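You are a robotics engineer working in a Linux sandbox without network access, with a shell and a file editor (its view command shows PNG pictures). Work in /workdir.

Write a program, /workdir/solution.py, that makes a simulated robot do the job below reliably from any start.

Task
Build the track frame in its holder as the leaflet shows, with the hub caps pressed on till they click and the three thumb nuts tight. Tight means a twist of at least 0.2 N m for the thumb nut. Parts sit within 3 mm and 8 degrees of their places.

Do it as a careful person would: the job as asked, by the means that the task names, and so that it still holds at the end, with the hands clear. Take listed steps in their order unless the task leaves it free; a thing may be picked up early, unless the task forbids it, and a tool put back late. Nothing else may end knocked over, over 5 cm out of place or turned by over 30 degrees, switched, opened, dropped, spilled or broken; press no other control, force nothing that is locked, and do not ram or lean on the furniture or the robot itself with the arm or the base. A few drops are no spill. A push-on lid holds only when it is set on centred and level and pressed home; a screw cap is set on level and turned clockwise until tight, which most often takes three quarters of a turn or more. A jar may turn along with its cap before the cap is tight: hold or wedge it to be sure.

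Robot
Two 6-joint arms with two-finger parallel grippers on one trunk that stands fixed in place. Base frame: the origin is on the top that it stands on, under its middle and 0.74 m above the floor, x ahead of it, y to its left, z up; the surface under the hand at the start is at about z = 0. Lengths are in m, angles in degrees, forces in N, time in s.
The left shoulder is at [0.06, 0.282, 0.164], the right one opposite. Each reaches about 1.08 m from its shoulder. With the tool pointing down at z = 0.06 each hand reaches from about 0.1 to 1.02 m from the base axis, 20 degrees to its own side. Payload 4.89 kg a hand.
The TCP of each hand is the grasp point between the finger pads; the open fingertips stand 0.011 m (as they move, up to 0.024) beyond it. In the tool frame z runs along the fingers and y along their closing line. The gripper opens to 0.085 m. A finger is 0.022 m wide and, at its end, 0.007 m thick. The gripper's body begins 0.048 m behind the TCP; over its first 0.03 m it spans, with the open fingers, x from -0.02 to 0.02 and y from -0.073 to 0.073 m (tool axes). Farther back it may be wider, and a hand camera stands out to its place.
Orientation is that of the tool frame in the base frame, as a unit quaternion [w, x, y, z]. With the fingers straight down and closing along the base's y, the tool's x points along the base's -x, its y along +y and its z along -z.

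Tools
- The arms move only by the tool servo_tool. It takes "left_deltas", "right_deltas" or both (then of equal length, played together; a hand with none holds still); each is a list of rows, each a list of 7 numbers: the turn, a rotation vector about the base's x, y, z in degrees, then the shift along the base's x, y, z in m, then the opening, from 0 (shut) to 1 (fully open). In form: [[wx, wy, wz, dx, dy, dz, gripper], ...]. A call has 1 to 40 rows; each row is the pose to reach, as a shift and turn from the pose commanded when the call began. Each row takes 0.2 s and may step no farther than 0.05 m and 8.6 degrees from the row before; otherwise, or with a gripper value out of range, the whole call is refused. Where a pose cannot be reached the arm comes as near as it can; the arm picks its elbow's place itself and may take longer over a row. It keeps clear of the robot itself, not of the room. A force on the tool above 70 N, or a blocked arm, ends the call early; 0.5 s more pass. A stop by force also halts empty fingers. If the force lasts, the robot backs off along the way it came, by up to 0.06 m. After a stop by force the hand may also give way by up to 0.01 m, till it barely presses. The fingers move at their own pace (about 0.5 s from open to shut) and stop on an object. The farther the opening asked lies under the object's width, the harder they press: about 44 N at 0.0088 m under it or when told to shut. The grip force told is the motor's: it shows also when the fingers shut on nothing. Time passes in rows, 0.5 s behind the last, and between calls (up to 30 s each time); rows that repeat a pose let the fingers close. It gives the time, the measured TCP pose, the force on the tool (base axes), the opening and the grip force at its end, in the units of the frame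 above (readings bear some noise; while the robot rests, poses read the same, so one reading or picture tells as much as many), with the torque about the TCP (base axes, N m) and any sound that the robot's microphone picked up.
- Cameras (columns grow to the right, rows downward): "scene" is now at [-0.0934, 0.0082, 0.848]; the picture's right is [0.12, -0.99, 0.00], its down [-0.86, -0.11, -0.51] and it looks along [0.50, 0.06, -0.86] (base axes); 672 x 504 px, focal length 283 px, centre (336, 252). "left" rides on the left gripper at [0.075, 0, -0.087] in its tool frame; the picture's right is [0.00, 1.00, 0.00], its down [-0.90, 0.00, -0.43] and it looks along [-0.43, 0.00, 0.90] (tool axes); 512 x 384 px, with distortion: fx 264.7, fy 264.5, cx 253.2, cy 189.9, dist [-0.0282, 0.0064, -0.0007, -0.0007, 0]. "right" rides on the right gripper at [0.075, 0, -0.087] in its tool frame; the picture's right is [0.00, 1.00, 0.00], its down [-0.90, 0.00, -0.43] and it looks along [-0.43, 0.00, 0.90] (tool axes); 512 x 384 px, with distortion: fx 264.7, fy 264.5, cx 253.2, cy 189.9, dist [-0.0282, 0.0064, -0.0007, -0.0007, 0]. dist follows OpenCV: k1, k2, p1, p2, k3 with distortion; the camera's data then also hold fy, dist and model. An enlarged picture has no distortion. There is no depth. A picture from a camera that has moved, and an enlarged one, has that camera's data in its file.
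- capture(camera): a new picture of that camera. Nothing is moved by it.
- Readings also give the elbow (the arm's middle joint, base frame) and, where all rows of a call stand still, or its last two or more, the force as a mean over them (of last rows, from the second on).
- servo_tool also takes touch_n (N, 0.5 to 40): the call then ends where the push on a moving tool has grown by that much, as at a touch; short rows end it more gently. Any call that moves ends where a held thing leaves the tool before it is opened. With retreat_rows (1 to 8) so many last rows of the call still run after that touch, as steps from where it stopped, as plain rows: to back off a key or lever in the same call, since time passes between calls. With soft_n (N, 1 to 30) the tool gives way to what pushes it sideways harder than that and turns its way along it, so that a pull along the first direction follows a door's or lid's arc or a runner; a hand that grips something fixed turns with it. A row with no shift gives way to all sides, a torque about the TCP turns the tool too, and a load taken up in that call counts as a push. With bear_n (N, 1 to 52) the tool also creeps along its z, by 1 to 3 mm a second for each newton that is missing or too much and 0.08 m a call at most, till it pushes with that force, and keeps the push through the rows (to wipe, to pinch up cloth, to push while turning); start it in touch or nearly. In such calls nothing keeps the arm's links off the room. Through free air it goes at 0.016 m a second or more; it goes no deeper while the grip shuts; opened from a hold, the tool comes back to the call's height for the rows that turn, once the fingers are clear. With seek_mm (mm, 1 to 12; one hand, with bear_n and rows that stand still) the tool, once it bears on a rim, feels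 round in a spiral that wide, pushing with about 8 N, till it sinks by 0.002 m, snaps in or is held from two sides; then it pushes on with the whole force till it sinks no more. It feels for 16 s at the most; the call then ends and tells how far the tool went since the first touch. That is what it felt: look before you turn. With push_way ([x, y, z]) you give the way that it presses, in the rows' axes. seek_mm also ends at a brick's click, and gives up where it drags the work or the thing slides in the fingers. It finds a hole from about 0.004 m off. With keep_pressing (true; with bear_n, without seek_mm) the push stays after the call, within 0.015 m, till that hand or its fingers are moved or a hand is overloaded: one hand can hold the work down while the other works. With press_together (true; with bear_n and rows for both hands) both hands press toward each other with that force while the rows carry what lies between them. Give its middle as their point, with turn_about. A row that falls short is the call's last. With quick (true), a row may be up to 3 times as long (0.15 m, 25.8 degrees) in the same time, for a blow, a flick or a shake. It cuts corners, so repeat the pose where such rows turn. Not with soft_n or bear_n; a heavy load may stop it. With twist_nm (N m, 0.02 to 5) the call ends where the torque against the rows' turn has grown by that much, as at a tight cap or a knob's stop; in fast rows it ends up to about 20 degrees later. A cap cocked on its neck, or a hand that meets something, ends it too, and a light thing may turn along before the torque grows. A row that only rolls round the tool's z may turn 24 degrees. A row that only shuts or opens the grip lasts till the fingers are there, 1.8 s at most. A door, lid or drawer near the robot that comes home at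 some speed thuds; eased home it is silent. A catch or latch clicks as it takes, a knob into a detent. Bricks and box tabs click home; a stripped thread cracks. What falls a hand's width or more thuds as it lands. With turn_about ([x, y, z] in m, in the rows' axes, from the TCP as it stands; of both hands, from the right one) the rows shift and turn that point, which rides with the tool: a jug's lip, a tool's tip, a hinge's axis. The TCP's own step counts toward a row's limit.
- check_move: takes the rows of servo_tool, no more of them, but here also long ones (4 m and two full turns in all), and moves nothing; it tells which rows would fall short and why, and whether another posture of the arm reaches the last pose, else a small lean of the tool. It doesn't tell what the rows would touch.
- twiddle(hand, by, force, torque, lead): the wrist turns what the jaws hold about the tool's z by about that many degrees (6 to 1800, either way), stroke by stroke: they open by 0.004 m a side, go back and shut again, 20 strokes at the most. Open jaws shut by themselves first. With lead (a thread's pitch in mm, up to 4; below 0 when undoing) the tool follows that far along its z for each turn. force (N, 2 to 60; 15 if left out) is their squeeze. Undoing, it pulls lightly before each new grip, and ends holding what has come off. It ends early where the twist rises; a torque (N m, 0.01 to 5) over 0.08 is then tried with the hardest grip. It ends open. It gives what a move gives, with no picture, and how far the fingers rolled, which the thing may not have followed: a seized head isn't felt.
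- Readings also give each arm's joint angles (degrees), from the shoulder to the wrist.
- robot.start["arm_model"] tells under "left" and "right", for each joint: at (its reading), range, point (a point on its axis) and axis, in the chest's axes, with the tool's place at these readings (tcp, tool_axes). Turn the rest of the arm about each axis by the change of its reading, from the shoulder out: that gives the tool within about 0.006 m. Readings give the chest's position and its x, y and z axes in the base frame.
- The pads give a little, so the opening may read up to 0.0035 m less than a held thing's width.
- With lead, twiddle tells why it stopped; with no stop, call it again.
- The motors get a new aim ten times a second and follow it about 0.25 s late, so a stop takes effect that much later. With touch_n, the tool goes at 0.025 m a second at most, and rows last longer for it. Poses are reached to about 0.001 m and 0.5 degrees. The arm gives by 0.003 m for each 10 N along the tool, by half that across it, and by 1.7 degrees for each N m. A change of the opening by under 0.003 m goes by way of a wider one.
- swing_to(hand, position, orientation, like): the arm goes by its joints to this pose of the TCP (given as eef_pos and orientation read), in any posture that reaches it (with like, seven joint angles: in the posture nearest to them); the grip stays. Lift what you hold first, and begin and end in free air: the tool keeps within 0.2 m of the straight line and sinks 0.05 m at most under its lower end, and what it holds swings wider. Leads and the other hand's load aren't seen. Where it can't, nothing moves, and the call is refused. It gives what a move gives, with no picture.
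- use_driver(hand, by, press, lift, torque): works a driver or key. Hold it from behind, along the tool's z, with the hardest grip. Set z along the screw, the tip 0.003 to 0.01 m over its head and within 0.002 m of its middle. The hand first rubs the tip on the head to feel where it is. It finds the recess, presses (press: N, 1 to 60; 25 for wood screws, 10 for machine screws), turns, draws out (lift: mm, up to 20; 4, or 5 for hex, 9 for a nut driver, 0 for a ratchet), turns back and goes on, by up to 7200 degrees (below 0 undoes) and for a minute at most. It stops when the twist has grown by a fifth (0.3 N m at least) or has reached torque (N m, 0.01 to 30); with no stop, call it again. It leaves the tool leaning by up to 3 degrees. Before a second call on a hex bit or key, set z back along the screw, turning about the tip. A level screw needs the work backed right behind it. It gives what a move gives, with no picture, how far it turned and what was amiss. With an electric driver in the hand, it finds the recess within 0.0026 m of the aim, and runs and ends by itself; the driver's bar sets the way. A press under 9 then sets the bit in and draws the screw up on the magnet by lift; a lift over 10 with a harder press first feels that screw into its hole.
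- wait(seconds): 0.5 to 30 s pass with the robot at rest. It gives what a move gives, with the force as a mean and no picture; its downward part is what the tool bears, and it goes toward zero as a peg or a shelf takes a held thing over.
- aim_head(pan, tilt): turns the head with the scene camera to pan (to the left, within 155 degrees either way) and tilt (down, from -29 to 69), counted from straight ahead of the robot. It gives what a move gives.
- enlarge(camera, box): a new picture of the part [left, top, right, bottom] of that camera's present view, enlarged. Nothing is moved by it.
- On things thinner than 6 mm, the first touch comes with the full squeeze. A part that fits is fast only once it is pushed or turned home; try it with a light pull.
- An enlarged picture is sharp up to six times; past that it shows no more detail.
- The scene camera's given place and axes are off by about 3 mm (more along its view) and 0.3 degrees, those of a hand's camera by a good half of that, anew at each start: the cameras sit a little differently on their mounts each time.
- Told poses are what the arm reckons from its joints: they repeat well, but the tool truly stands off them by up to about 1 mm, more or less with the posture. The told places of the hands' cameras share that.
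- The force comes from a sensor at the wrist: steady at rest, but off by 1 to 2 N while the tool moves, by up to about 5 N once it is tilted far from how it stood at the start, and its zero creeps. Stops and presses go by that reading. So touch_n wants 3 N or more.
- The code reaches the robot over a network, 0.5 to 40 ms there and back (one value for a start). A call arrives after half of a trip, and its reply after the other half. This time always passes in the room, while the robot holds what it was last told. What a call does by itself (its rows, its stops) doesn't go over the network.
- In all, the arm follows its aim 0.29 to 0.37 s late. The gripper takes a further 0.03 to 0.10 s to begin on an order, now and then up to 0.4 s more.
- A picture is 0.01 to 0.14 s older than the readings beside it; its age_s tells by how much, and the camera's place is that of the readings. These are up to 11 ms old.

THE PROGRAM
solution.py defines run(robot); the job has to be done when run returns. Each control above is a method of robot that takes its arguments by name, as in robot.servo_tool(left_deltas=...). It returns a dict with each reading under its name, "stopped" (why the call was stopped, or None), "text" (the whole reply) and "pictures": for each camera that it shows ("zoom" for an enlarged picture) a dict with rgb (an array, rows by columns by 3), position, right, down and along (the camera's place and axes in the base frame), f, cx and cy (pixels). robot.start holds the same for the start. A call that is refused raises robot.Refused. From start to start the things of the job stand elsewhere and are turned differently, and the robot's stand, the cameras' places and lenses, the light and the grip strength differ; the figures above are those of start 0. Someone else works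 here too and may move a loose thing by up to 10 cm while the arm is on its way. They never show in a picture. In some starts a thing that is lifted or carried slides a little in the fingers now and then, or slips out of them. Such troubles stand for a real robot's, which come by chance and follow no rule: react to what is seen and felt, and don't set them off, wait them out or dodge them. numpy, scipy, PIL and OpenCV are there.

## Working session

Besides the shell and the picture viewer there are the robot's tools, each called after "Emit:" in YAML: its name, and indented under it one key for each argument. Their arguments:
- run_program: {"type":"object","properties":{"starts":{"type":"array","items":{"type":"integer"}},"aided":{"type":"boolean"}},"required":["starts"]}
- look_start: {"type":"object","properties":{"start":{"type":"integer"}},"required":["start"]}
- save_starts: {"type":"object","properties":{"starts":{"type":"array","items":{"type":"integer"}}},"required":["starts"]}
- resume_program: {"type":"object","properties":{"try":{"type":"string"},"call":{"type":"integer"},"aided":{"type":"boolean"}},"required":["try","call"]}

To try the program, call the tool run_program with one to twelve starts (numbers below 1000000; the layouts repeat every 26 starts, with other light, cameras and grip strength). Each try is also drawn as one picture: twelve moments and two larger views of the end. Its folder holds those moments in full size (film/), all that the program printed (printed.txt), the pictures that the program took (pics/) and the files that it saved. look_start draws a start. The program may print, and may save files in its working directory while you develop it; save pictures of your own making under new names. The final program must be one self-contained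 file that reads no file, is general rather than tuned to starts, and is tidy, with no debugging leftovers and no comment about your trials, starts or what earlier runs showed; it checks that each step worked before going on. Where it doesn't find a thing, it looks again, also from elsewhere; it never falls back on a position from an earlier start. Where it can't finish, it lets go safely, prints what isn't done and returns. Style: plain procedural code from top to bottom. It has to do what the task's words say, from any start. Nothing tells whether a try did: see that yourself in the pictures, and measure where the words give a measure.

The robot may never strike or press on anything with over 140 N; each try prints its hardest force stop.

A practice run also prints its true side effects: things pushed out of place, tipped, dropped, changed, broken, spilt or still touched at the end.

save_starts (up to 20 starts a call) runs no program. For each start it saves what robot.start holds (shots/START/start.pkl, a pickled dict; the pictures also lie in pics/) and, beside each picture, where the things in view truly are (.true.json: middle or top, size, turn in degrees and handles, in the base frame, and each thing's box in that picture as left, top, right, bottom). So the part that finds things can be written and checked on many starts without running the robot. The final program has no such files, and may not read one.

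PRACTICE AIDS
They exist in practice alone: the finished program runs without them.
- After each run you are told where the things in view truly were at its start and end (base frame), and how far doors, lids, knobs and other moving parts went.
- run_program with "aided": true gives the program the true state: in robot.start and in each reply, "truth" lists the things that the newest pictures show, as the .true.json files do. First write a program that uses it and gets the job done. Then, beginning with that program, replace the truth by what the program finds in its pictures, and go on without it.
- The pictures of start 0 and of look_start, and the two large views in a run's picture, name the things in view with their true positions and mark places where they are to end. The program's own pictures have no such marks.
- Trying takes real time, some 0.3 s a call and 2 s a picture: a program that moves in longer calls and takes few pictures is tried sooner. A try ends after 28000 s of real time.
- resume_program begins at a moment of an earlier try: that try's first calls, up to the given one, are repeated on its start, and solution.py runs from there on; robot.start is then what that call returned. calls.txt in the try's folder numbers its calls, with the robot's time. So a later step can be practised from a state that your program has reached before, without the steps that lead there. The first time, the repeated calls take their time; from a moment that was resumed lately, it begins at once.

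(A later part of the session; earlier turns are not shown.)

```bash
cd /workdir; cmp solution.py /tmp/solution_batchF.py && echo same; wc solution.py; python -m pyflakes solution.py 2>/dev/null | head; grep -n "open(\|import \|\.save\|imwrite\|truth\|pickle" solution.py | head -30; ls runs | tail -5
```

```text
same
  2050  13520 104591 solution.py
2:from itertools import islice, product
4:import cv2
5:import numpy as np
6:from scipy.spatial.transform import Rotation
030_start86
030_start87
030_start88
030_start89
030_start95
```

```bash
cd /workdir; cat dev/p9_fit.py
```

```text
# ---------------------------------------------------------------- fitting the parts

HOVER = 0.069  # m: the height of a part's foot as it is carried over the pins
NUT_RESTS, TIPS_ON_NUT = 57, 53  # mm: the heights of a nut's foot on the thread's start, and of the fingertips on it
SNUG, TIGHT, TIGHT_WHEN_PRESSED = 0.11, 0.22, 0.28  # N m


def held_foot(part):
    """The held part's foot in the tool's frame."""
    middle, axes = part['grip']
    return middle - axes[:, 2] * PARTS[part['kind']]['height'] / 2 * MM


def foot_now(job, hand):
    position, tool = measured(job, hand)
    return position + tool @ held_foot(job['load'][hand])


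def held_straight(part):
    axis = part['grip'][1][:, 2]
    return abs(axis[1]) < 0.1 and abs(upright_tilt(axis)) < (26 if part['kind'] == 'plate' else 10)


def standing_at(part, foot, yaws):
    """The poses, one for each yaw, that stand the held part upright with its foot at this place."""
    yaws = np.asarray(yaws, float)
    tilts = np.full(yaws.shape, upright_tilt(part['grip'][1][:, 2]))
    return np.concatenate([foot - tool_axes(yaws, tilts) @ held_foot(part), np.stack([yaws, tilts], -1)], -1)


def fitting_yaw(job, hand, foot, frame_axes):
    """The yaw at which to fit the held part, and how far the fingers may then open; None if there is no room."""
    part = job['load'][hand]
    spin = yaw_of(frame_axes) - yaw_of(tool_axes(0.0, upright_tilt(part['grip'][1][:, 2])) @ part['grip'][1])
    facing = posture(hand, standing_at(part, foot, [0.0]))['facing'][0]
    yaws = {'plate': [spin], 'sprocket': spin + np.arange(0, 360, 60),
            'nut': [facing + 150]}.get(part['kind'], np.arange(0, 360, 7.5))
    poses, best = standing_at(part, foot, wrap(np.array(yaws))), None
    for play in (0.010, 0.0055):
        room = np.min([room_at(job, hand, backed(poses, back), part['gap'] + play) for back in (0, 0.025, 0.06)], 0)
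        worth = np.minimum(room, 0.004) + 0.2 * play - 6e-6 * wrist_turn(hand, aimed(job, hand), poses)
        if room[worth.argmax()] > -0.001 and (best is None or worth.max() > best[0]):
            best = worth.max(), poses[worth.argmax(), 3], play
    return best and best[1:]


def see_load(job, hand):
    """Measures how the part sits in the hand, where it may have slid or turned. Returns whether it was made out."""
    part = job['load'][hand]
    kind, shape, (position, tool) = part['kind'], PARTS[part['kind']], measured(job, hand)
    middle, axes = position + tool @ part['grip'][0], tool @ part['grip'][1]
    if kind == 'plate':
        views, turns = [look(job, hand), look_at(job, hand, middle, 0.05)], tool.T * ((1,), (2,), (1,))
    else:
        views, turns = [look_at(job, hand, middle, shape['radius'] * MM + 0.012)], tool.T[:2] * ((0.7,), (3,))
    shifts = tool.T * ((0.001,), (0.0005,), (0.0015,))
    start, _ = best_place(views, shape, middle, axes, tool.T[:2] * ((0.003,), (0.001,)), 0.0003)
    fit = fit_body(views, shape, start, axes, shifts, turns)
    if fit['share'] < 0.7:
        most = 40 if shape['grip'] > 50 else 92
        tries = [(*best_place(views, shape, middle, own, tool.T * ((0.012,), (0.001,), (0.012,)), 0.0005), own)
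                 for own in (turn(tool[:, 1], lean) @ axes for lean in range(-most, most + 1, 4))]
        fits = [fit_body(views, shape, start, own, shifts, turns) for start, _, own in best_few(tries, 6)]
        fit = max([dict(fit, share=fit['share'] + 0.05)] + fits, key=lambda found: found['share'])
    fit = right_way_up(views, dict(fit, kind=kind))
    if kind == 'sprocket':
        fits = [fit_body(views, HEX_BORE, fit['middle'], fit['axes'] @ turn(UP, spin), shifts * 0.2,
                         [fit['axes'][:, 2] * 6]) for spin in range(0, 60, 6)]
        fit = dict(fit, axes=max(fits, key=lambda found: found['share'])['axes'])
    if fit['share'] > 0.45:
        hold(job, hand, part, fit['middle'], fit['axes'])
    return fit['share'] > 0.45


def see_pins(job, hand, pin):
    """The frame's place and axes as this hand sees them by the pin, or by all pins for the plate."""
    origin, axes = job['frame']
    if pin in PIN_TOPS:
        top = frame_point(job, pin, PIN_TOPS[pin])
        views = [look_at(job, hand, top, 0.012)]
        starts = [best_place(views, PIN, top, axes, LEVEL * span, 0.0002)[0] for span in (0.002, 0.005)]
        near, far = (fit_body(views, PIN, start, axes, LEVEL * 0.001, (), (0.5, 0.35, 0.3)) for start in starts)
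        fit = far if far['share'] > max(near['share'] + 0.15, 0.7) else near
        fit['middle'] = fit['middle'] - top + origin
    else:
        views = [look(job, hand), look_at(job, hand, frame_point(job, (0, 0), 52), 0.06)]
        for view in views:
            view['blocks'] = view['blocks'] + [part_solid(job['load'][hand])]
        fit = fit_body(views, PINS, origin, axes, LEVEL * 0.001, [UP * 0.3], (1.5, 1.0, 0.7, 0.5, 0.35))
    return (fit['middle'], fit['axes']) if fit['share'] > 0.5 else (origin, axes)


def lower_onto(job, hand, place, yaw, top, seat):
    """Slides the held part down its pin, feeling for the hole where it misses. Returns whether it got down."""
    part = job['load'][hand]
    kind, wheel = part['kind'], part['kind'] in ('idler', 'sprocket')
    above, entered, home = (standing_at(part, place + UP * z * MM, yaw)
                            for z in (top + 2.5, max(39 if wheel else top - 3, seat), seat - 2))
    level = standing_at(part, place + UP * HOVER, yaw)
    for leg in (line(aimed(job, hand), level, 0.02), line(level, above, 0.02)):
        if drive(job, hand, leg):
            return False
        mend_aim(job, hand)
    if kind == 'plate':
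        entered = standing_at(part, place + UP * 0.047, yaw)
    drive(job, hand, np.vstack([line(above, entered, 0.0012), line(entered, home, 0.004)]),
          touch_n=8 if kind == 'nut' else 14)
    for attempt in range(4):
        if not still_held(job, hand):
            return False
        foot = foot_now(job, hand)
        if np.linalg.norm((foot - place)[:2]) > 0.005:
            return False
        if foot[2] < (seat + (1.7 if kind == 'nut' else max(2.5, (top - seat) / 6))) * MM:
            return True
        if attempt == (3 if kind == 'sprocket' else 1):
            return False
        if kind == 'sprocket' and foot[2] < 0.044 and attempt != 1:
            sweeps = np.concatenate([np.arange(0, 12, 1.5), np.arange(12, -12, -1.5),
                                     np.arange(-12, 1, 1.5)]) * (1 + attempt)
            for some in np.array_split(sweeps, 8):
                drive(job, hand, standing_at(part, foot_now(job, hand), yaw + some), bear_n=8)
                if foot_now(job, hand)[2] < foot[2] - 0.002:
                    break
        drive(job, hand, [aimed(job, hand)] * 2, bear_n=10, seek_mm=4)
    return False


def is_seated(job, hand, part, place, seat):
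    """Looks whether the part that was just let go sits at its height on its pin."""
    shape = PARTS[part['kind']]
    middle = place + UP * (seat + shape['height'] / 2) * MM
    axes = job['frame'][1]
    views = [look_at(job, hand, middle, shape.get('radius', 70) * MM + 0.012)]
    start, _ = best_place(views, shape, middle, axes, np.diag((0.0006, 0.0006, 0.002)), 0.0003)
    fit = fit_body(views, shape, start, axes, np.diag((0.0004, 0.0004, 0.002)),
                   np.eye(3) * 0.5 if part['kind'] == 'plate' else ())
    part.update(middle=middle, axes=axes)
    if fit['share'] > 0.5 and abs(fit['middle'][2] - middle[2]) < 0.0022:
        return True
    if part['kind'] == 'plate':
        fit = fit_plate(job, hand, part)
    else:
        if go_to_see(job, [hand], middle, 0.19, unlike=views[0]['eye']):
            views.append(look_at(job, hand, middle, shape['radius'] * MM + 0.024))
        fit = fit_any_way(job, views, middle + UP * 0.008, [part['kind']])
    if (fit['share'] > 0.45 and np.linalg.norm(fit['middle'] - middle) < 0.0028
            and angle_between(fit['axes'][:, 2], UP) < 7):
        return True
    part.update(middle=fit['middle'], axes=fit['axes'])
    job['dropped'].add(part['kind'])
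    return False


def clicked(job):
    return 'snap' in job['sounds'] or 'click' in job['sounds']


def tips_on_top(part, yaw):
    """The pose at which the shut fingers touch the top of a part that stands."""
    return np.array([*(part['middle'] + UP * (PARTS[part['kind']]['height'] / 2 * MM + tip_beyond(0))), yaw, 0])


def press_cap(job, hand, cap):
    """Presses the cap home with the shut fingers. Returns whether it has clicked."""
    job['gap'][hand] = 0
    for yaw in aimed(job, hand)[3] + np.array((0, 60, -60, 120, -120)):
        pose = tips_on_top(cap, yaw)
        if go(job, hand, moved(pose, UP * 0.012)):
            continue
        drive(job, hand, line(aimed(job, hand), moved(pose, -UP * 0.004), 0.003), touch_n=5)
        for force in (20, 35, 50):
            drive(job, hand, [aimed(job, hand)] * 5, bear_n=force)
            if clicked(job):
                break
        drive(job, hand, line(aimed(job, hand), moved(pose, UP * 0.045), 0.02))
        if clicked(job):
            break
    return clicked(job)


def rolled(pose, degrees, step, sink=0.0):
    """Poses that roll the hand clockwise about its fingers, and sink as a thread does."""
    count = int(np.ceil(abs(degrees) / step))
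    return pose + np.arange(1, count + 1)[:, None] / count * np.array([0, 0, -sink, -degrees, 0])


def regrip(job, hand, start):
    """Opens the fingers round a nut, turns the hand back to where its strokes start and shuts them again.

    Returns the torque that the wrist reads with open fingers.
    """
    set_gap(job, hand, 0.034)
    drive(job, hand, line(aimed(job, hand), np.array([*start[:3], aimed(job, hand)[3], 0])))
    idle, back = reading(job, hand, 'moment')[2], (start[3] - aimed(job, hand)[3]) % 360
    if 5 < back < 340:
        drive(job, hand, rolled(aimed(job, hand), -back, 23))
    mend_aim(job, hand)
    idle = (idle + reading(job, hand, 'moment')[2]) / 2
    set_gap(job, hand, 0)
    return idle


def has_nut(job, hand):
    return reading(job, hand, 'finger_gap') > 0.0235


def full_stroke(job, hand, start):
    """Turns the nut as far as the wrist goes; on a snug nut the fingers slip. Returns the twist at the end."""
    idle = regrip(job, hand, start)
    if has_nut(job, hand):
        drive(job, hand, rolled(aimed(job, hand), 299, 23, 0.0006))
    return reading(job, hand, 'moment')[2] - idle


def bears_twist(job, hand, start):
    """Turns the nut slowly till the twist is that of a tight nut. Returns whether it got there."""
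    more = max(TIGHT + regrip(job, hand, start) - reading(job, hand, 'moment')[2], 0.05)
    stopped = has_nut(job, hand) and drive(job, hand, rolled(aimed(job, hand), 40, 1), twist_nm=more)
    return 'torque' in (stopped or '')


def twist_from_above(job, hand, nut, yaw):
    """For a grip that slips too soon: turns the nut under the shut fingertips. Returns whether it is tight."""
    pose, tight = tips_on_top(nut, yaw), False
    job['gap'][hand] = 0
    if go(job, hand, moved(pose, UP * 0.012)):
        return False
    idle = reading(job, hand, 'moment')[2]
    drive(job, hand, line(aimed(job, hand), moved(pose, -UP * 0.003), 0.002), touch_n=5)
    for _ in range(6):
        drive(job, hand, [aimed(job, hand)] * 4, bear_n=50, keep_pressing=True)
        drive(job, hand, rolled(aimed(job, hand), 40, 2), bear_n=50, keep_pressing=True)
        tight = reading(job, hand, 'moment')[2] - idle > TIGHT_WHEN_PRESSED
        if tight:
            break
    shift(job, hand, UP * 0.065, 0.008)
    return tight


def screw_down(job, hand):
    """Runs the held nut down its stud and tightens it, stroke by stroke. Returns whether it bore the twist asked for.

    A weak grip needs more strokes. The stop at that twist turns the hand back a little, so full strokes follow it.
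    """
    nut, foot, yaw = job['load'][hand], foot_now(job, hand), aimed(job, hand)[3]
    first = standing_at(nut, foot, yaw - np.linspace(8, 296, 37))
    drive(job, hand, moved(first, -UP * np.linspace(0.0003, 0.0012, 37)[:, None]), twist_nm=0.15)
    if not still_held(job, hand):
        return False
    start = np.array([*foot_now(job, hand)[:2], TIPS_ON_NUT * MM + tip_beyond(nut['gap']), yaw, 0])
    weak, snug = int(reading(job, hand, 'finger_force') < 35), 0
    let_go(job, hand, 0.008, 0.0)
    for _ in range(20):
        snug += full_stroke(job, hand, start) > SNUG
        if snug >= 4 + 2 * weak or not has_nut(job, hand):
            break
    tight = bears_twist(job, hand, start)
    for _ in range(1 + weak if has_nut(job, hand) else 0):
        full_stroke(job, hand, start)
    set_gap(job, hand, 0.036)
    back_off(job, hand, 0.05)
    return tight


def fit_on(job, hand, pin, seat):
    """Takes the held part to its pin and fits it. Returns whether it is in place; the hand may still hold it if not."""
    part = job['load'][hand]
    kind, frame = part['kind'], job['frame']
    if not held_straight(part):
        return False
    part['tried by'], job['sounds'] = part.get('tried by', []) + [hand], ''
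    for _ in range(3):
        place = frame_point(job, pin, 0)
        way = fitting_yaw(job, hand, place + UP * seat * MM, frame[1])
        if way is None:
            return False
        aside = frame[1][:, 0] * 0.058 if kind == 'plate' else heading(way[0]) * (PARTS[kind]['radius'] + 4) * MM
        stopped = go(job, hand, standing_at(part, place + aside + UP * HOVER, way[0]))
        if not still_held(job, hand) or stopped or not see_load(job, hand):
            return False
        frame = see_pins(job, hand, pin)
        place = frame[0] + frame[1] @ np.array([*pin, 0]) * MM
        exact = fitting_yaw(job, hand, place + UP * seat * MM, frame[1])
        if exact is None or not held_straight(part):
            return False
        if wrist_turn(hand, aimed(job, hand), standing_at(part, place, exact[0]))[0] > 40:
            continue
        if lower_onto(job, hand, place, exact[0], PIN_TOPS.get(pin, 60), NUT_RESTS if kind == 'nut' else seat):
            break
        if still_held(job, hand):
            shift(job, hand, UP * max(HOVER - foot_now(job, hand)[2], 0.002), 0.004)
        if not still_held(job, hand):
            return False
    else:
        return False
    if kind == 'nut':
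        part['fast'] = screw_down(job, hand)
    else:
        let_go(job, hand, exact[1])
    if not any(part is other for other in job['parts']) or not is_seated(job, hand, part, place, seat):
        return False
    if kind == 'cap':
        part['fast'] = press_cap(job, hand, part)
    if kind == 'nut' and not part['fast']:
        part['fast'] = twist_from_above(job, hand, part, exact[0])
    part['fitted'] = 1 + sum('fitted' in other for other in job['parts'])
    return True


# ---------------------------------------------------------------- the job

def next_part(job, kind):
    """The loose part of this kind to take next: one that has strayed onto the holder, else the freest one."""
    choices = []
    for part in (part for part in loose_parts(job) if part['kind'] == kind):
        solids = STAND + [part_solid(other) for other in loose_parts(job) if other is not part]
        room = min(from_solid(part['middle'], solid) for solid in solids)
        near = 0.4 * np.linalg.norm(part['middle'] - base_of(job['active']))
        cost = (near + 20 * max(0.06 - room, 0) + (not part['sure']) + 2 * part.get('failures', 0)
                - 5 * on_holder(job, part))
        choices.append((cost, part))
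    return min(choices, key=lambda choice: choice[0], default=(0, None))[1]


def make_room(job, part):
    """Moves the nearest loose part, if there is one close by, away from a part that is hard to grasp."""
    gaps = [(from_solid(other['middle'], part_solid(part)) - PARTS[other['kind']]['radius'] * MM, other)
            for other in loose_round_parts(job) if other is not part]
    gap, other = min(gaps, key=lambda pair: pair[0], default=(1.0, None))
    hand = pick_up(job, other) if gap < 0.05 else None
    if hand:
        set_down(job, hand)


def do_step(job, kind, pin, seat):
    """Fits a part of this kind on its pin, whatever it takes to find it and stand it up. Returns whether it did."""
    fruitless = 0
    for _ in range(16):
        if any(job['load'].values()) or fruitless > 4:
            break
        if job['lost'] and lacking(job, kind):
            survey(job)
        search(job, kind)
        part = next_part(job, kind)
        hand = part and pick_up(job, part)
        if part is None:
            job.update(lost=True, barren=[])
            fruitless += 1
        elif hand is None:
            part['failures'] = part.get('failures', 0) + 1
            if part['failures'] >= 2 and any(part is other for other in job['parts']):
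                make_room(job, part)
        elif fit_on(job, hand, pin, seat):
            return True
        elif job['load'][hand]:
            set_down(job, hand)
    return False


def get_bearings(job):
    """Finds the frame, and by its pins how the three cameras sit. Returns whether that worked."""
    for pan in (0.0, 12.0, -12.0):
        chart = scene_map(job, pan)
        job['frame'] = seen = find_frame(chart)
        if seen is not None:
            find_fixtures(job, chart)
            if all(calibrate(job, hand) or calibrate(job, hand) for hand in SIDE):
                job['mount']['scene'] = job['frame'][0] - seen[0]
                return True
    return False


def new_job(robot):
    job = dict(robot=robot, reply=robot.start, aim={}, readings={}, lens={}, active='left', lost=False,
               gap=dict.fromkeys(SIDE, FULL_GAP), load=dict.fromkeys(SIDE),
               mount={name: np.zeros(3) for name in (*SIDE, 'scene')},
               frame=None, room=STAND, leaflet=[], board=[], rests=[], parts=[], barren=[], dropped=set(), sounds='')
    for hand in SIDE:
        lose_aim(job, hand)
        view, (position, tool) = as_view(robot.start['pictures'][hand]), measured(job, hand)
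        job['lens'][hand] = dict(view, eye=(view['eye'] - position) @ tool, axes=tool.T @ view['axes'])
    return job


def run(robot):
    job, left = new_job(robot), list(STEPS)
    try:
        if get_bearings(job):
            survey(job, keep=True)
            while left and do_step(job, *left[0]):
                if left.pop(0)[0] == 'plate':
                    survey(job, keep=True)
    except robot.Refused as refusal:
        print('The robot refused a move:', refusal)
    for hand in sorted(SIDE, key=lambda hand: hand != job['active']):
        if still_held(job, hand):
            set_down(job, hand)
        park(job, hand)
    faults = [f'{kind} at {pin} not fitted' for kind, pin, _ in left]
    faults += [f"a {part['kind']} is not fast" for part in job['parts']
               if 'fitted' in part and not part.get('fast', True)]
    print('Not done: ' + '; '.join(faults) if faults else 'The track frame is built.')
```

```bash
cd /workdir/dev; ls; wc -l p*.py; cat p8*.py
```

```text
base.py
drop.py
dv.py
e1.py
e10.py
e11.py
e12.py
e2.py
e3.py
e4.py
e5.py
e6.py
e7.py
e8.py
e9.py
ed.py
fake.py
fuzz.py
jj.py
lg.sh
load.py
mk.sh
mkset.py
old011
old_p2.txt
p1_head.py
p2_edges.py
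p3_arm.py
p4_move.py
p5_map.py
p6_parts.py
p7_look.py
p8_grasp.py
p9_fit.py
pins0.py
pins1.py
replay.py
res.py
rr.py
sh.py
sv.py
t43.py
t43b.py
t49.py
t_any.py
t_any2.py
t_blue.py
t_body.py
t_body2.py
t_cal.py
t_cal2.py
t_cal3.py
t_col.py
t_cov.py
t_deck.py
t_flip.py
t_flip2.py
t_load.py
t_nut.py
t_see.py
t_tight.py
x_press.py
zz_debug.py
   120 p1_head.py
   194 p2_edges.py
   143 p3_arm.py
   239 p4_move.py
   180 p5_map.py
   189 p6_parts.py
   346 p7_look.py
   235 p8_grasp.py
   404 p9_fit.py
    19 pins0.py
    27 pins1.py
  2096 total

# ---------------------------------------------------------------- picking up and setting down
# A held part has its 'grip' (middle and axes in the tool's frame), the fingers' 'gap' and its 'points'.

TILTS = (-35.0, 55.0)
LOOK_BACK = 0.07


def upright_tilt(axis):
    """The tilt of the tool at which an axis, given in the tool's frame, points up."""
    return float(np.degrees(np.arctan2(axis[0], -axis[2])))


def possible_tilt(tilt):
    return TILTS[0] - 5 < wrap(tilt) < TILTS[1] + 5


def holds_across(part):
    """Holds with the pads on a part's sides: rows of a point, yaw, tilt, offset, depth, width and cost.

    Best is a hold along the part's axis. Next comes one from which it can be set down upright, then lying.
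    """
    shape, plate, rows = PARTS[part['kind']], part['kind'] == 'plate', []
    half = (shape['height'] - shape['tip']) / 2 * MM
    offsets = ((22, 0), (-22, 0.02)) if plate else ((0, 0), (4, 0.2), (-4, 0.2), (8, 0.35), (-8, 0.35))
    depths = ((1, 0), (0.6, 0.2), (0.2, 0.4), (-0.1, 0.6))[:3 + plate]
    for sign in (1, -1) if shape['either_way'] and part['axes'][2, 2] < 0.3 else (1,):
        axis = part['axes'][:, 2] * sign
        centre = part['middle'] + axis * shape['tip'] / 2 * MM
        own = yaw_of(part['axes']) + 90 if plate else np.degrees(np.arctan2(axis[1], axis[0]))
        for yaw in np.concatenate([[own, own + 180], [] if plate else np.arange(-180.0, 180, 10)]):
            ahead, aside, up = axis @ turn(UP, yaw)
            lean = np.degrees(np.arctan2(ahead, up))
            if abs(aside) > (0.35 if plate else 0.14) or abs(aside) > 0.03 and abs(up) < 0.8:
                continue
            for tilt in {float(np.clip(np.round(lean, 1), *TILTS)), -35, -24, -12, 0, 12, 24, 35, 45, 55}:
                left = wrap(tilt - lean)
                cost = (0 if abs(left) < 2 else 1 + abs(left) / 100 if possible_tilt(left)
                        else 2.5 if possible_tilt(left + 90) or possible_tilt(left - 90) else 3.5)
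                if not plate or abs(left) <= 25:
                    rows += [(*centre, yaw, tilt, offset * MM, depth * half, shape['grip'] * MM,
                              cost + more + worse + 2 * abs(aside))
                             for (offset, more), (depth, worse) in product(offsets, depths)]
    return rows


def holds_by_ends(part):
    """Like holds_across, with the pads on the ends of a round part that lies: these only serve to move it."""
    shape, axis = PARTS[part['kind']], part['axes'][:, 2]
    if part['kind'] == 'plate' or abs(axis[2]) >= 0.2:
        return []
    own = np.degrees(np.arctan2(axis[1], axis[0]))
    return [(*part['middle'], own + side + skew, tilt, offset * MM, depth * shape['radius'] * MM, shape['height'] * MM,
             3 + abs(skew) / 20 + abs(tilt) / 100 + abs(offset) / 20 + 0.6 - depth)
            for side, skew, tilt, offset, depth
            in product((90, -90), (0, 10, -10), (0, -20, 20, 35), (0, 8, -8), (0.6, 0.2, -0.2))]


def grasp_choices(part):
    """Ways to grasp a part, as rows of the pose, the part's width, the opening and a cost."""
    rows = np.array(holds_across(part) + holds_by_ends(part), float)
    if not len(rows):
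        return np.zeros((0, 8))
    beyond = np.array([tip_beyond(width) for width in rows[:, 7]]) - rows[:, 6]
    axes = tool_axes(rows[:, 3], rows[:, 4])
    rows[:, :3] -= axes[:, :, 0] * rows[:, 5:6] + axes[:, :, 2] * beyond[:, None]
    tips = rows[:, 2] + axes[:, 2, 2] * (beyond + rows[:, 6]) - 0.011 * np.abs(axes[:, 2, 0])
    rows = rows[tips > 0.001]
    return np.vstack([np.column_stack([rows[:, :5], rows[:, 7], rows[:, 7] + play, rows[:, 8] + worse])
                      for play, worse in ((0.016, 0), (0.007, 0.25))])


def alike_grasps(one, other):
    """Whether two grasps (hand, pose) are much the same."""
    return one[0] == other[0] and np.abs(wrap(one[1] - other[1])[3:]).max() <= 25


def best_grasps(job, part):
    """A few grasps that have room, the best first: (cost, hand, pose, width, opening)."""
    choices, found = grasp_choices(part), []
    for cost in np.unique(np.round(choices[:, 7], 1)):
        if found and cost > min(grasp[0] for grasp in found):
            break
        level = choices[np.round(choices[:, 7], 1) == cost]
        for hand, (width, gap) in ((hand, pair) for hand in SIDE for pair in np.unique(level[:, 5:7], axis=0)):
            rows = level[(level[:, 5] == width) & (level[:, 6] == gap)]
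            room = room_at(job, hand, rows[:, :5], gap, part)
            for back, opening, less in ((0, width, 0), (0.03, gap, 0), (LOOK_BACK, gap, 0.006)):
                rows, room = rows[room > 0.0012], room[room > 0.0012]
                if len(rows):
                    room = np.minimum(room, room_at(job, hand, backed(rows[:, :5], back), opening, part) - less)
            far = np.linalg.norm(part['middle'] - base_of(hand)) + 0.8 * part.get('tried by', []).count(hand)
            for row, free in zip(rows[room > 0.0012], room[room > 0.0012]):
                effort = (0.06 * (hand != job['active']) + max(far - 0.55, 0)
                          + 0.0006 * abs(wrap(row[3] - aimed(job, hand)[3])))
                effort += 0.4 * sum(alike_grasps((hand, row[:5]), failed) for failed in part.get('failed grasps', []))
                found.append((row[7] + 60 * max(0.008 - free, 0) + effort, hand, row[:5], width, gap))
    found.sort(key=lambda grasp: grasp[0])
    few = []
    for grasp in found:
        if len(few) < 4 and not any(alike_grasps(grasp[1:3], other[1:3]) for other in few):
            few.append(grasp)
    return few


def reach_over(job, part):
    """Takes a hand to just short of its grasp on the part. Returns the hand, the grasp's pose and width, or None."""
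    for _, hand, pose, width, gap in best_grasps(job, part):
        job['gap'][hand] = gap
        if go(job, hand, backed(pose, LOOK_BACK)) is None:
            return hand, pose, width
    return None


def hold(job, hand, part, middle, axes):
    """Notes where the part sits in the hand."""
    position, tool = measured(job, hand)
    part.update(middle=middle, axes=axes, grip=((middle - position) @ tool, tool.T @ axes))
    part.update(gap=float(reading(job, hand, 'finger_gap')), points=(part_points(part) - position) @ tool)
    job['load'][hand] = part


def still_held(job, hand):
    """Whether the hand still has its load. If not, the part has to be found again."""
    part = job['load'][hand]
    if part and ('left the tool' in (job['reply']['stopped'] or '')
                 or reading(job, hand, 'finger_gap') < 0.45 * part['gap']):
        print(f"A {part['kind']} has slipped out of the {hand} hand and has to be found again.")
        job['load'][hand], job['lost'] = None, True
        job['gap'][hand] = float(reading(job, hand, 'finger_gap')) + 0.004
        job['dropped'].add(part['kind'])
        job['barren'] = []
        forget(job, part)
    return job['load'][hand] is not None


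def pick_up(job, part):
    """Looks at the part from close by, grasps it and lifts it. Returns the hand that holds it, or None."""
    kind, ready = part['kind'], reach_over(job, part)
    hand = ready[0] if ready else go_to_see(job, SIDE, part['middle'], 0.19)
    if hand is None or not examine(job, hand, part) or part['kind'] != kind:
        return None
    ready = reach_over(job, part)
    if ready is None:
        return None
    hand, pose, width = ready
    drive(job, hand, line(aimed(job, hand), backed(pose, 0.035)))
    drive(job, hand, line(aimed(job, hand), pose, 0.005), touch_n=7)
    opening = job['gap'][hand]
    gap = set_gap(job, hand, 0) if np.linalg.norm(measured(job, hand)[0] - pose[:3]) < 0.003 else opening
    if 0.72 * width - 0.001 < gap < width + 0.004:
        position, tool = measured(job, hand)
        axes = part['axes']
        if kind != 'plate' and abs(axes[:, 2] @ tool[:, 1]) < 0.7:
            axis = unit(axes[:, 2] - tool[:, 1] * (axes[:, 2] @ tool[:, 1]))
            flip = PARTS[kind]['either_way'] and not possible_tilt(upright_tilt(axis @ tool))
            axes = axes_along(-axis if flip else axis)
        hold(job, hand, part, part['middle'] - tool[:, 1] * ((part['middle'] - position) @ tool[:, 1]), axes)
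        shift(job, hand, UP * 0.012)
        return hand if still_held(job, hand) else None
    set_gap(job, hand, opening)
    drive(job, hand, line(aimed(job, hand), backed(pose, LOOK_BACK), 0.02))
    part['failed grasps'] = part.get('failed grasps', []) + [(hand, pose)]
    part['misses'] = part.get('misses', 0) + (gap < 0.5 * width)
    if part['misses'] >= 3:
        dismiss(job, part)
    return None


def let_go(job, hand, play, back=0.06):
    """Opens the hand by play and draws it back along the fingers. Returns the part that it held."""
    part = job['load'][hand]
    position, tool = measured(job, hand)
    part.update(middle=position + tool @ part['grip'][0], axes=tool @ part['grip'][1], examined=False, score=0.8)
    job['gap'][hand], job['load'][hand] = part['gap'] + play, None
    drive(job, hand, [np.concatenate([position, aimed(job, hand)[3:]])] * 3)
    back_off(job, hand, back)
    return part


def free_spots(job, hand, radius):
    """Places on the bare table within easy reach, first those with room, near the hand and new to its load."""
    x, y = MAP_X[::20, ::20], MAP_Y[::20, ::20]
    far = np.hypot(x - base_of(hand)[0], y - base_of(hand)[1])
    good = (under(table_box(job), -0.08) & ~job['unseen'])[::20, ::20] & (far > 0.32) & (far < 0.68) & (x > 0.18)
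    good &= np.hypot(x - base_of(OTHER[hand])[0], y - base_of(OTHER[hand])[1]) > 0.3
    spots = np.column_stack([x[good], y[good], np.zeros(good.sum())])
    solids = fixed_solids(job) + [part_solid(part) for part in job['parts'] if part is not job['load'][hand]]
    room = np.min([from_solid(spots, solid) for solid in solids], 0) - radius
    cost = np.linalg.norm(spots - aimed(job, hand)[:3], axis=1) + 12 * np.maximum(0.055 - room, 0)
    cost += sum(0.3 * (np.linalg.norm(spots - place, axis=1) < 0.1) for place in job['load'][hand].get('rested', []))
    return spots[room > 0.012][np.argsort(cost[room > 0.012])]


def ways_down(job, hand, tilt):
    """Poses with this tilt that rest the held part on a free spot, the handiest first."""
    part = job['load'][hand]
    yaws = aimed(job, hand)[3] + np.array((0, 30, -30, 60, -60, 90, -90, 120, -120, 150, -150, 180.0))
    angles = np.column_stack([yaws, np.full(len(yaws), tilt)])
    axes, gap = tool_axes(*angles.T), part['gap'] + 0.014
    height = max(-(part['points'] @ axes[0][2]).min(), 0.001 - (tool_points(part['gap'])[0] @ axes[0][2]).min())
    for spot in free_spots(job, hand, PARTS[part['kind']].get('radius', 112) * MM)[:90:3]:
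        poses = np.column_stack([(spot - axes @ part['grip'][0])[:, :2], np.full(len(yaws), height), angles])
        room = np.min([room_at(job, hand, moved(poses, UP * 0.002), gap), room_at(job, hand, moved(poses, UP * 0.02)),
                       room_at(job, hand, backed(poses, 0.03), gap), room_at(job, hand, backed(poses, 0.06), gap)], 0)
        yield from poses[room > 0.008][:4]


def easy_to_retake(job, hand, pose):
    """Whether the held part, set down at this pose, leaves the hand room for one of the best grasps on it."""
    part, tool = job['load'][hand], tool_axes(*pose[3:])
    choices = grasp_choices(dict(part, middle=pose[:3] + tool @ part['grip'][0], axes=tool @ part['grip'][1]))
    poses = choices[choices[:, 7] < choices[:, 7].min(initial=9) + 0.6, :5]
    return len(poses) and np.min([room_at(job, hand, backed(poses, back), part['gap'] + 0.016)
                                  for back in (0, LOOK_BACK)], 0).max() > 0.007


def set_down(job, hand):
    """Sets the held part on a free spot: upright if the wrist can turn it so, else on its side."""
    part = job['load'][hand]
    axis, turns = part['grip'][1][:, 2], (0, 180, 90, -90) if PARTS[part['kind']]['either_way'] else (0, 90, -90, 180)
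    tilt = next(wrap(way) for way in upright_tilt(axis) + np.array(turns) if possible_tilt(way))
    tilt = 0.0 if abs(axis[1]) > 0.7 else float(np.clip(tilt, *TILTS))
    for choosy in (True, False):
        poses = (pose for pose in ways_down(job, hand, tilt) if not choosy or easy_to_retake(job, hand, pose))
        for pose in islice(poses, 10):
            stopped = go(job, hand, moved(pose, UP * 0.02))
            if not stopped:
                drive(job, hand, line(aimed(job, hand), moved(pose, -UP * 0.001), 0.003), touch_n=4)
            if not still_held(job, hand):
                return
            if not stopped:
                let_go(job, hand, 0.014)
                part['rested'] = part.get('rested', []) + [part['middle']]
                return
```

```bash
cd /workdir/dev; cat p5*.py; cat drop.py; cat mk.sh
```

```text
# ---------------------------------------------------------------- the table from above
# A map is a picture of one level, 1 mm to the pixel, whose rows run along x and whose columns run along y.

LEVEL = np.eye(3)[:2]
COLOURED = dict(red=['sprocket'], yellow=['top roller', 'nut'], dark=['roller', 'cap', 'sleeve', 'idler'])
BOARD = [box_between((-50, -75, 0), (50, 75, 8))] + [box_between((22, y - 4, 8), (32, y + 4, 19)) for y in (-45, 0, 45)]
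HOLDER = [box_between((-61, -198, 0), (61, 198, 12)), box_between((-29, -186, 12), (29, 186, 20))] + [
    box_between((-44, y - 15, 12), (44, y + 15, 20)) for y in (-66, 66)]
BUILT = box_between((-35, -184, 12), (35, 184, 66))
RESTS = [box_between((-36, y - 6, -15), (36, y + 6, -3)) for y in (-63, 63)]
MAP_CORNER, MAP_SIZE, MAP_Z = np.array([-0.15, -0.85]), (1100, 1700), 0.012
MAP_X, MAP_Y = np.meshgrid(*[corner + np.arange(size, dtype=np.float32) * np.float32(MM)
                             for corner, size in zip(MAP_CORNER.tolist(), MAP_SIZE)], indexing='ij')


def alike(kind):
    """The kinds that have this kind's colour."""
    return next((kinds for kinds in COLOURED.values() if kind in kinds), [kind])


def disc(width):
    return cv2.getStructuringElement(cv2.MORPH_ELLIPSE, (width, width))


def opened(mask, width):
    return cv2.morphologyEx(mask.astype(np.uint8), cv2.MORPH_OPEN, disc(width)) > 0


def closed(mask, width):
    return cv2.morphologyEx(mask.astype(np.uint8), cv2.MORPH_CLOSE, disc(width)) > 0


def largest_patch(mask):
    count, labels, stats, _ = cv2.connectedComponentsWithStats(mask.astype(np.uint8))
    return labels == 1 + stats[1:, cv2.CC_STAT_AREA].argmax() if count > 1 else mask


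def under(box, margin=0.0):
    """The map's pixels that lie under a level box."""
    middle, axes, half = box
    x, y = MAP_X - np.float32(middle[0]), MAP_Y - np.float32(middle[1])
    return np.all([np.abs(x * np.float32(axes[0, k]) + y * np.float32(axes[1, k])) < half[k] + margin
                   for k in (0, 1)], 0)


def paint_out(mask, view, points):
    """Clears the part of a picture's mask that the convex body with these points covers."""
    points = points[(points - view['eye']) @ view['axes'][:, 2] > 0.01]
    if len(points) > 2:
        pixels = np.clip(project(view, points), -20000, 20000)
        cv2.fillConvexPoly(mask, cv2.convexHull(np.round(pixels).astype(np.int32)), 0)


def robot_bodies(job, margin):
    """Convex clouds of points that cover the robot as it stands."""
    ball = unit(surface_points(box_between((-1, -1, -1), (1, 1, 1)), 0.5 * MM))
    bodies = [surface_points(box, 0.02) for box in HEAD_POST]
    for hand in SIDE:
        for a, b, radius in posture(hand, aimed(job, hand)[None])['links'][1:]:
            bodies.append(np.vstack([a + share * (b - a) + (radius + 0.008) * ball for share in np.linspace(0, 1, 6)]))
        rim = circle(base_of(hand), 1, 24)[0] - base_of(hand)
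        bodies.append(base_of(hand) + np.vstack([rim * 0.076, rim * 0.076 + UP * 0.02, rim * 0.062 + UP * 0.22]))
        for middle, axes, half in finger_boxes(float(reading(job, hand, 'finger_gap'))) + palm_boxes()[:2]:
            bodies.append(surface_points(placed((middle, axes, half + margin), *measured(job, hand)), 0.01))
    return bodies


def table_map(views, bodies):
    """Lays views from one place onto the map. That is a view too; 'clear' tells what the bodies do not hide."""
    eye = views[0]['eye']
    chart = dict(rgb=np.zeros((*MAP_SIZE, 3), np.uint8), clear=np.zeros(MAP_SIZE, bool), eye=eye,
                 f=(eye[2] - MAP_Z) / MM, axes=np.array([[0, 1, 0], [1, 0, 0], [0, 0, -1.0]]),
                 centre=(eye[:2] - MAP_CORNER)[::-1] / MM)
    for view in views:
        lens = np.array([[view['f'], 0, view['centre'][0]], [0, view['f'], view['centre'][1]], [0, 0, 1]])
        warp = lens @ view['axes'].T @ np.column_stack([(0, MM, 0), (MM, 0, 0), (*MAP_CORNER, MAP_Z) - view['eye']])
        mask = np.full(view['rgb'].shape[:2], 255, np.uint8)
        for body in bodies:
            paint_out(mask, view, body)
        way = dict(M=warp, dsize=MAP_SIZE[::-1], flags=cv2.INTER_LINEAR | cv2.WARP_INVERSE_MAP)
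        ahead = warp[2, 0] * np.arange(MAP_SIZE[1]) + warp[2, 1] * np.arange(MAP_SIZE[0])[:, None] + warp[2, 2] > 0.02
        shown = (cv2.warpPerspective(np.full_like(mask, 255), **way) == 255) & ahead
        chart['rgb'][shown] = cv2.warpPerspective(view['rgb'], **way)[shown]
        chart['clear'] |= (cv2.warpPerspective(mask, **way) == 255) & ahead
    chart['clear'] &= np.hypot(MAP_X - eye[0], MAP_Y - eye[1]) < 1.3 * eye[2]
    return dict(chart, **colour_classes(chart['rgb'], chart['clear']))


def colour_classes(image, clear):
    """Masks of the map by colour. Tints are taken against the blue table's, which cancels the light's own."""
    logs = np.log(cv2.GaussianBlur(image, (0, 0), 0.8).astype(np.float32) + 12)
    light, red, green = logs.mean(2), logs[..., 0] - logs[..., 2], logs[..., 1] - logs[..., 2]
    bluish = clear & (red < -0.15) & (green - red < 0.4)
    if not bluish.any():
        bluish = clear | True
    light, red, green = (tint - np.median(tint[bluish][::7]) for tint in (light, red, green))
    blue = clear & (np.abs(red) < 0.2) & (np.abs(green - red / 2) < 0.07) & (light > -0.9)
    weight = cv2.blur(blue.astype(np.float32), (101, 101))
    local = light - cv2.blur(light * blue, (101, 101)) / np.maximum(weight, 0.05)
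    masks = dict(table=blue & (local > -0.6), dark=local < -0.6, red=(red > 1.0) & (green < 0.45 * red),
                 yellow=(red > np.where(local < -0.9, 1.1, 1.45)) & (green > 0.55 * red),
                 wood=opened((red > 0.7) & (red < 1.55) & (green > 0.5 * red) & (local > -0.9), 5),
                 white=(red > 0.25) & (red < 0.85) & (local > 0.1))
    return {name: mask & clear for name, mask in masks.items()}


def best_rectangle(score, size, border):
    """The pixel and yaw of the rectangle (mm) whose inside stands out most against its border, and by how much."""
    small = cv2.resize(score.astype(np.float32), None, fx=1 / 4, fy=1 / 4, interpolation=cv2.INTER_AREA)
    span = int(np.hypot(*size) / 8 + border / 2)
    x, y = np.mgrid[-span:span + 1, -span:span + 1] * 4.0
    best = (-np.inf, None, None)
    for yaw in np.arange(-90, 90, 2.0):
        c, s, _ = heading(yaw)
        beyond = np.maximum(np.abs(c * x + s * y) - size[0] / 2, np.abs(c * y - s * x) - size[1] / 2)
        within = np.clip(0.5 - beyond / 4, 0, 1)
        around = (beyond < border) * (1 - within)
        found = cv2.filter2D(small, -1, within / within.sum() - around / around.sum(), borderType=cv2.BORDER_CONSTANT)
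        if found.max() > best[0]:
            best = found.max(), np.array(np.unravel_index(found.argmax(), found.shape)), yaw
    return best[1][::-1] * 4 + 1.5, best[2], best[0]


def find_frame(chart):
    """The frame is the dark strip on the white holder; its pins tell which way round it lies."""
    pixel, yaw, _ = best_rectangle(-1.0 * chart['white'], (58, 330), 14)
    tries = []
    for axes in (turn(UP, yaw + more) for more in (-1, 0, 1, 179, 180, 181)):
        spans = axes.T[:2] * ((0.012,), (0.021,))
        tries.append((*best_place([chart], PINS, onto_level(chart, pixel, 0.02) * (1, 1, 0), axes, spans, 0.001), axes))
    middle, score, axes = max(tries, key=lambda found: found[1])
    fit = fit_body([chart], PINS, middle, axes, LEVEL * 0.002, [UP], (2.0, 1.5, 1.0))
    return (fit['middle'], fit['axes']) if score > 0.46 else None


def find_leaflet(job, chart):
    """The leaflet's sloping face and the stand behind it, from the line on which its foot meets the table."""
    beyond = (MAP_X > job['frame'][0][0] + 0.075) & (MAP_X < job['table'][1][0] - 0.03) & under(table_box(job), -0.01)
    sheet = largest_patch(opened(closed(chart['white'] & beyond, 9), 15))
    columns = np.flatnonzero(sheet.any(0))
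    if len(columns) < 200:
        return []
    middle = columns[len(columns) // 6:-len(columns) // 6]
    foot = sheet[:, middle].argmax(0)
    half = len(middle) // 2
    slope = np.median((foot[-half:] - foot[:half]) / (middle[-half:] - middle[:half]))
    start = np.median(foot - slope * middle)
    along = columns[sheet[np.round(start + slope * columns + 6).astype(int), columns]]
    column = (along.min() + along.max()) / 2
    origin = onto_level(chart, (column, start + slope * column), 0) - (0.002, 0, 0)
    axes = turn(UP, -np.degrees(np.arctan(slope)))
    return [placed(box_between((-2, -213, -5), (9, 213, 308)), origin, axes @ turn((0, 1, 0), 29.4)),
            placed(box_between((60, -213, 0), (195, 213, 100)), origin, axes),
            placed(box_between((120, -213, 0), (195, 213, 210)), origin, axes)]


def table_box(job):
    low, high = job['table']
    return box_between((*low / MM, -20), (*high / MM, 0))


def find_fixtures(job, chart):
    """Finds the table's edges, the wall and the bench beside it, the leaflet and the parts board."""
    x, y, _ = job['frame'][0]
    limits = []
    for k, band, least in ((0, np.abs(MAP_Y - y) < 0.42, 0.3), (1, np.abs(MAP_X - x - 0.1) < 0.14, 0.7)):
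        share = (chart['table'] & band).sum(1 - k) / np.maximum((chart['clear'] & band).sum(1 - k), 40)
        limits.append(MAP_CORNER[k] + np.flatnonzero(np.convolve(share > least, np.ones(9), 'same') > 6)[[0, -1]] * MM)
    job['table'] = low, high = np.array(limits).T
    wall, side = high[0] / MM + 5, low[1] / MM
    job['room'] = STAND + [
        box_between((wall, -1500, 0), (wall + 300, 1500, 1500)),
        box_between((0, side - 600, 0), (wall, side - 30, 15)),
        box_between((200, side - 600, 0), (wall, side - 130, 110)),
        box_between((wall - 240, side - 600, 0), (wall, side - 110, 330))]
    job['leaflet'] = find_leaflet(job, chart) or job['leaflet']
    pixel, yaw, contrast = best_rectangle(chart['wood'] & under(table_box(job), -0.01), (100, 150), 10)
    if contrast > 0.4:
        job['board'] = [placed(box, onto_level(chart, pixel, 0.008) * (1, 1, 0), turn(UP, yaw)) for box in BOARD]

# forced drops, to practise the recovery
_RNG=None; _DROP={'n':0,'step0':0,'per':{}}
P_DROP=0.3
_tr=travel
def travel(job,hand,goal):
    global _RNG
    part=job['load'][hand]
    if _RNG is None: _RNG=np.random.default_rng(int(abs(job['robot'].start['pictures']['scene']['position'][0])*1e6))
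    key=sum('fitted' in p for p in job['parts'])
    if part and _DROP['per'].get(key,0)<1 and np.linalg.norm(goal[:2]-aimed(job,hand)[:2])>0.04 and _RNG.uniform()<(0.5 if part['kind'] in('plate','cap','nut') else P_DROP):
        legs=route(job,hand,np.array(goal,float))
        if legs:
            _DROP['per'][key]=1
            poses=np.vstack(legs); k=int(_RNG.integers(1,len(poses)+1))
            for leg in legs:
                if k<=0: break
                if k>len(leg)-1 and leg is not legs[-1]:
                    drive(job,hand,leg); k-=len(leg); k=max(k,1); continue
                some=leg[:min(k+3,len(leg))]; some=np.vstack([some]+[some[-1]]*3)
                n=0
                real=job['robot']
                class R:
                    def servo_tool(s,**a):
                        for r in a[hand+'_deltas'][k-1:]: r[6]=min((part['gap']+0.02)/FULL_GAP,1)
                        return real.servo_tool(**a)
                job['robot']=R(); drive(job,hand,some[:40]); job['robot']=real
                break
            _say('FORCED DROP',part['kind'],_mm(measured(job,hand)[0]-job['frame'][0]))
            job['reply']['stopped']='the held thing left the tool'
            return job['reply']['stopped']
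    return _tr(job,hand,goal)
_ds=do_step
def do_step(job,*a):
    _DROP['step0']=len(_REC); return _ds(job,*a)
_cl=call
def call(job,tool,**a):
    if len(_REC)-_DROP['step0']>330: raise RuntimeError('step too long')
    return _cl(job,tool,**a)
#!/bin/sh
cd /workdir/dev
if [ "$1" = final ]; then cat p[0-9]*_*.py > ../solution.py; else cat p[0-9]*_*.py zz_debug.py $1 > ../solution.py; fi
python3 -m py_compile ../solution.py && wc -l ../solution.py
```

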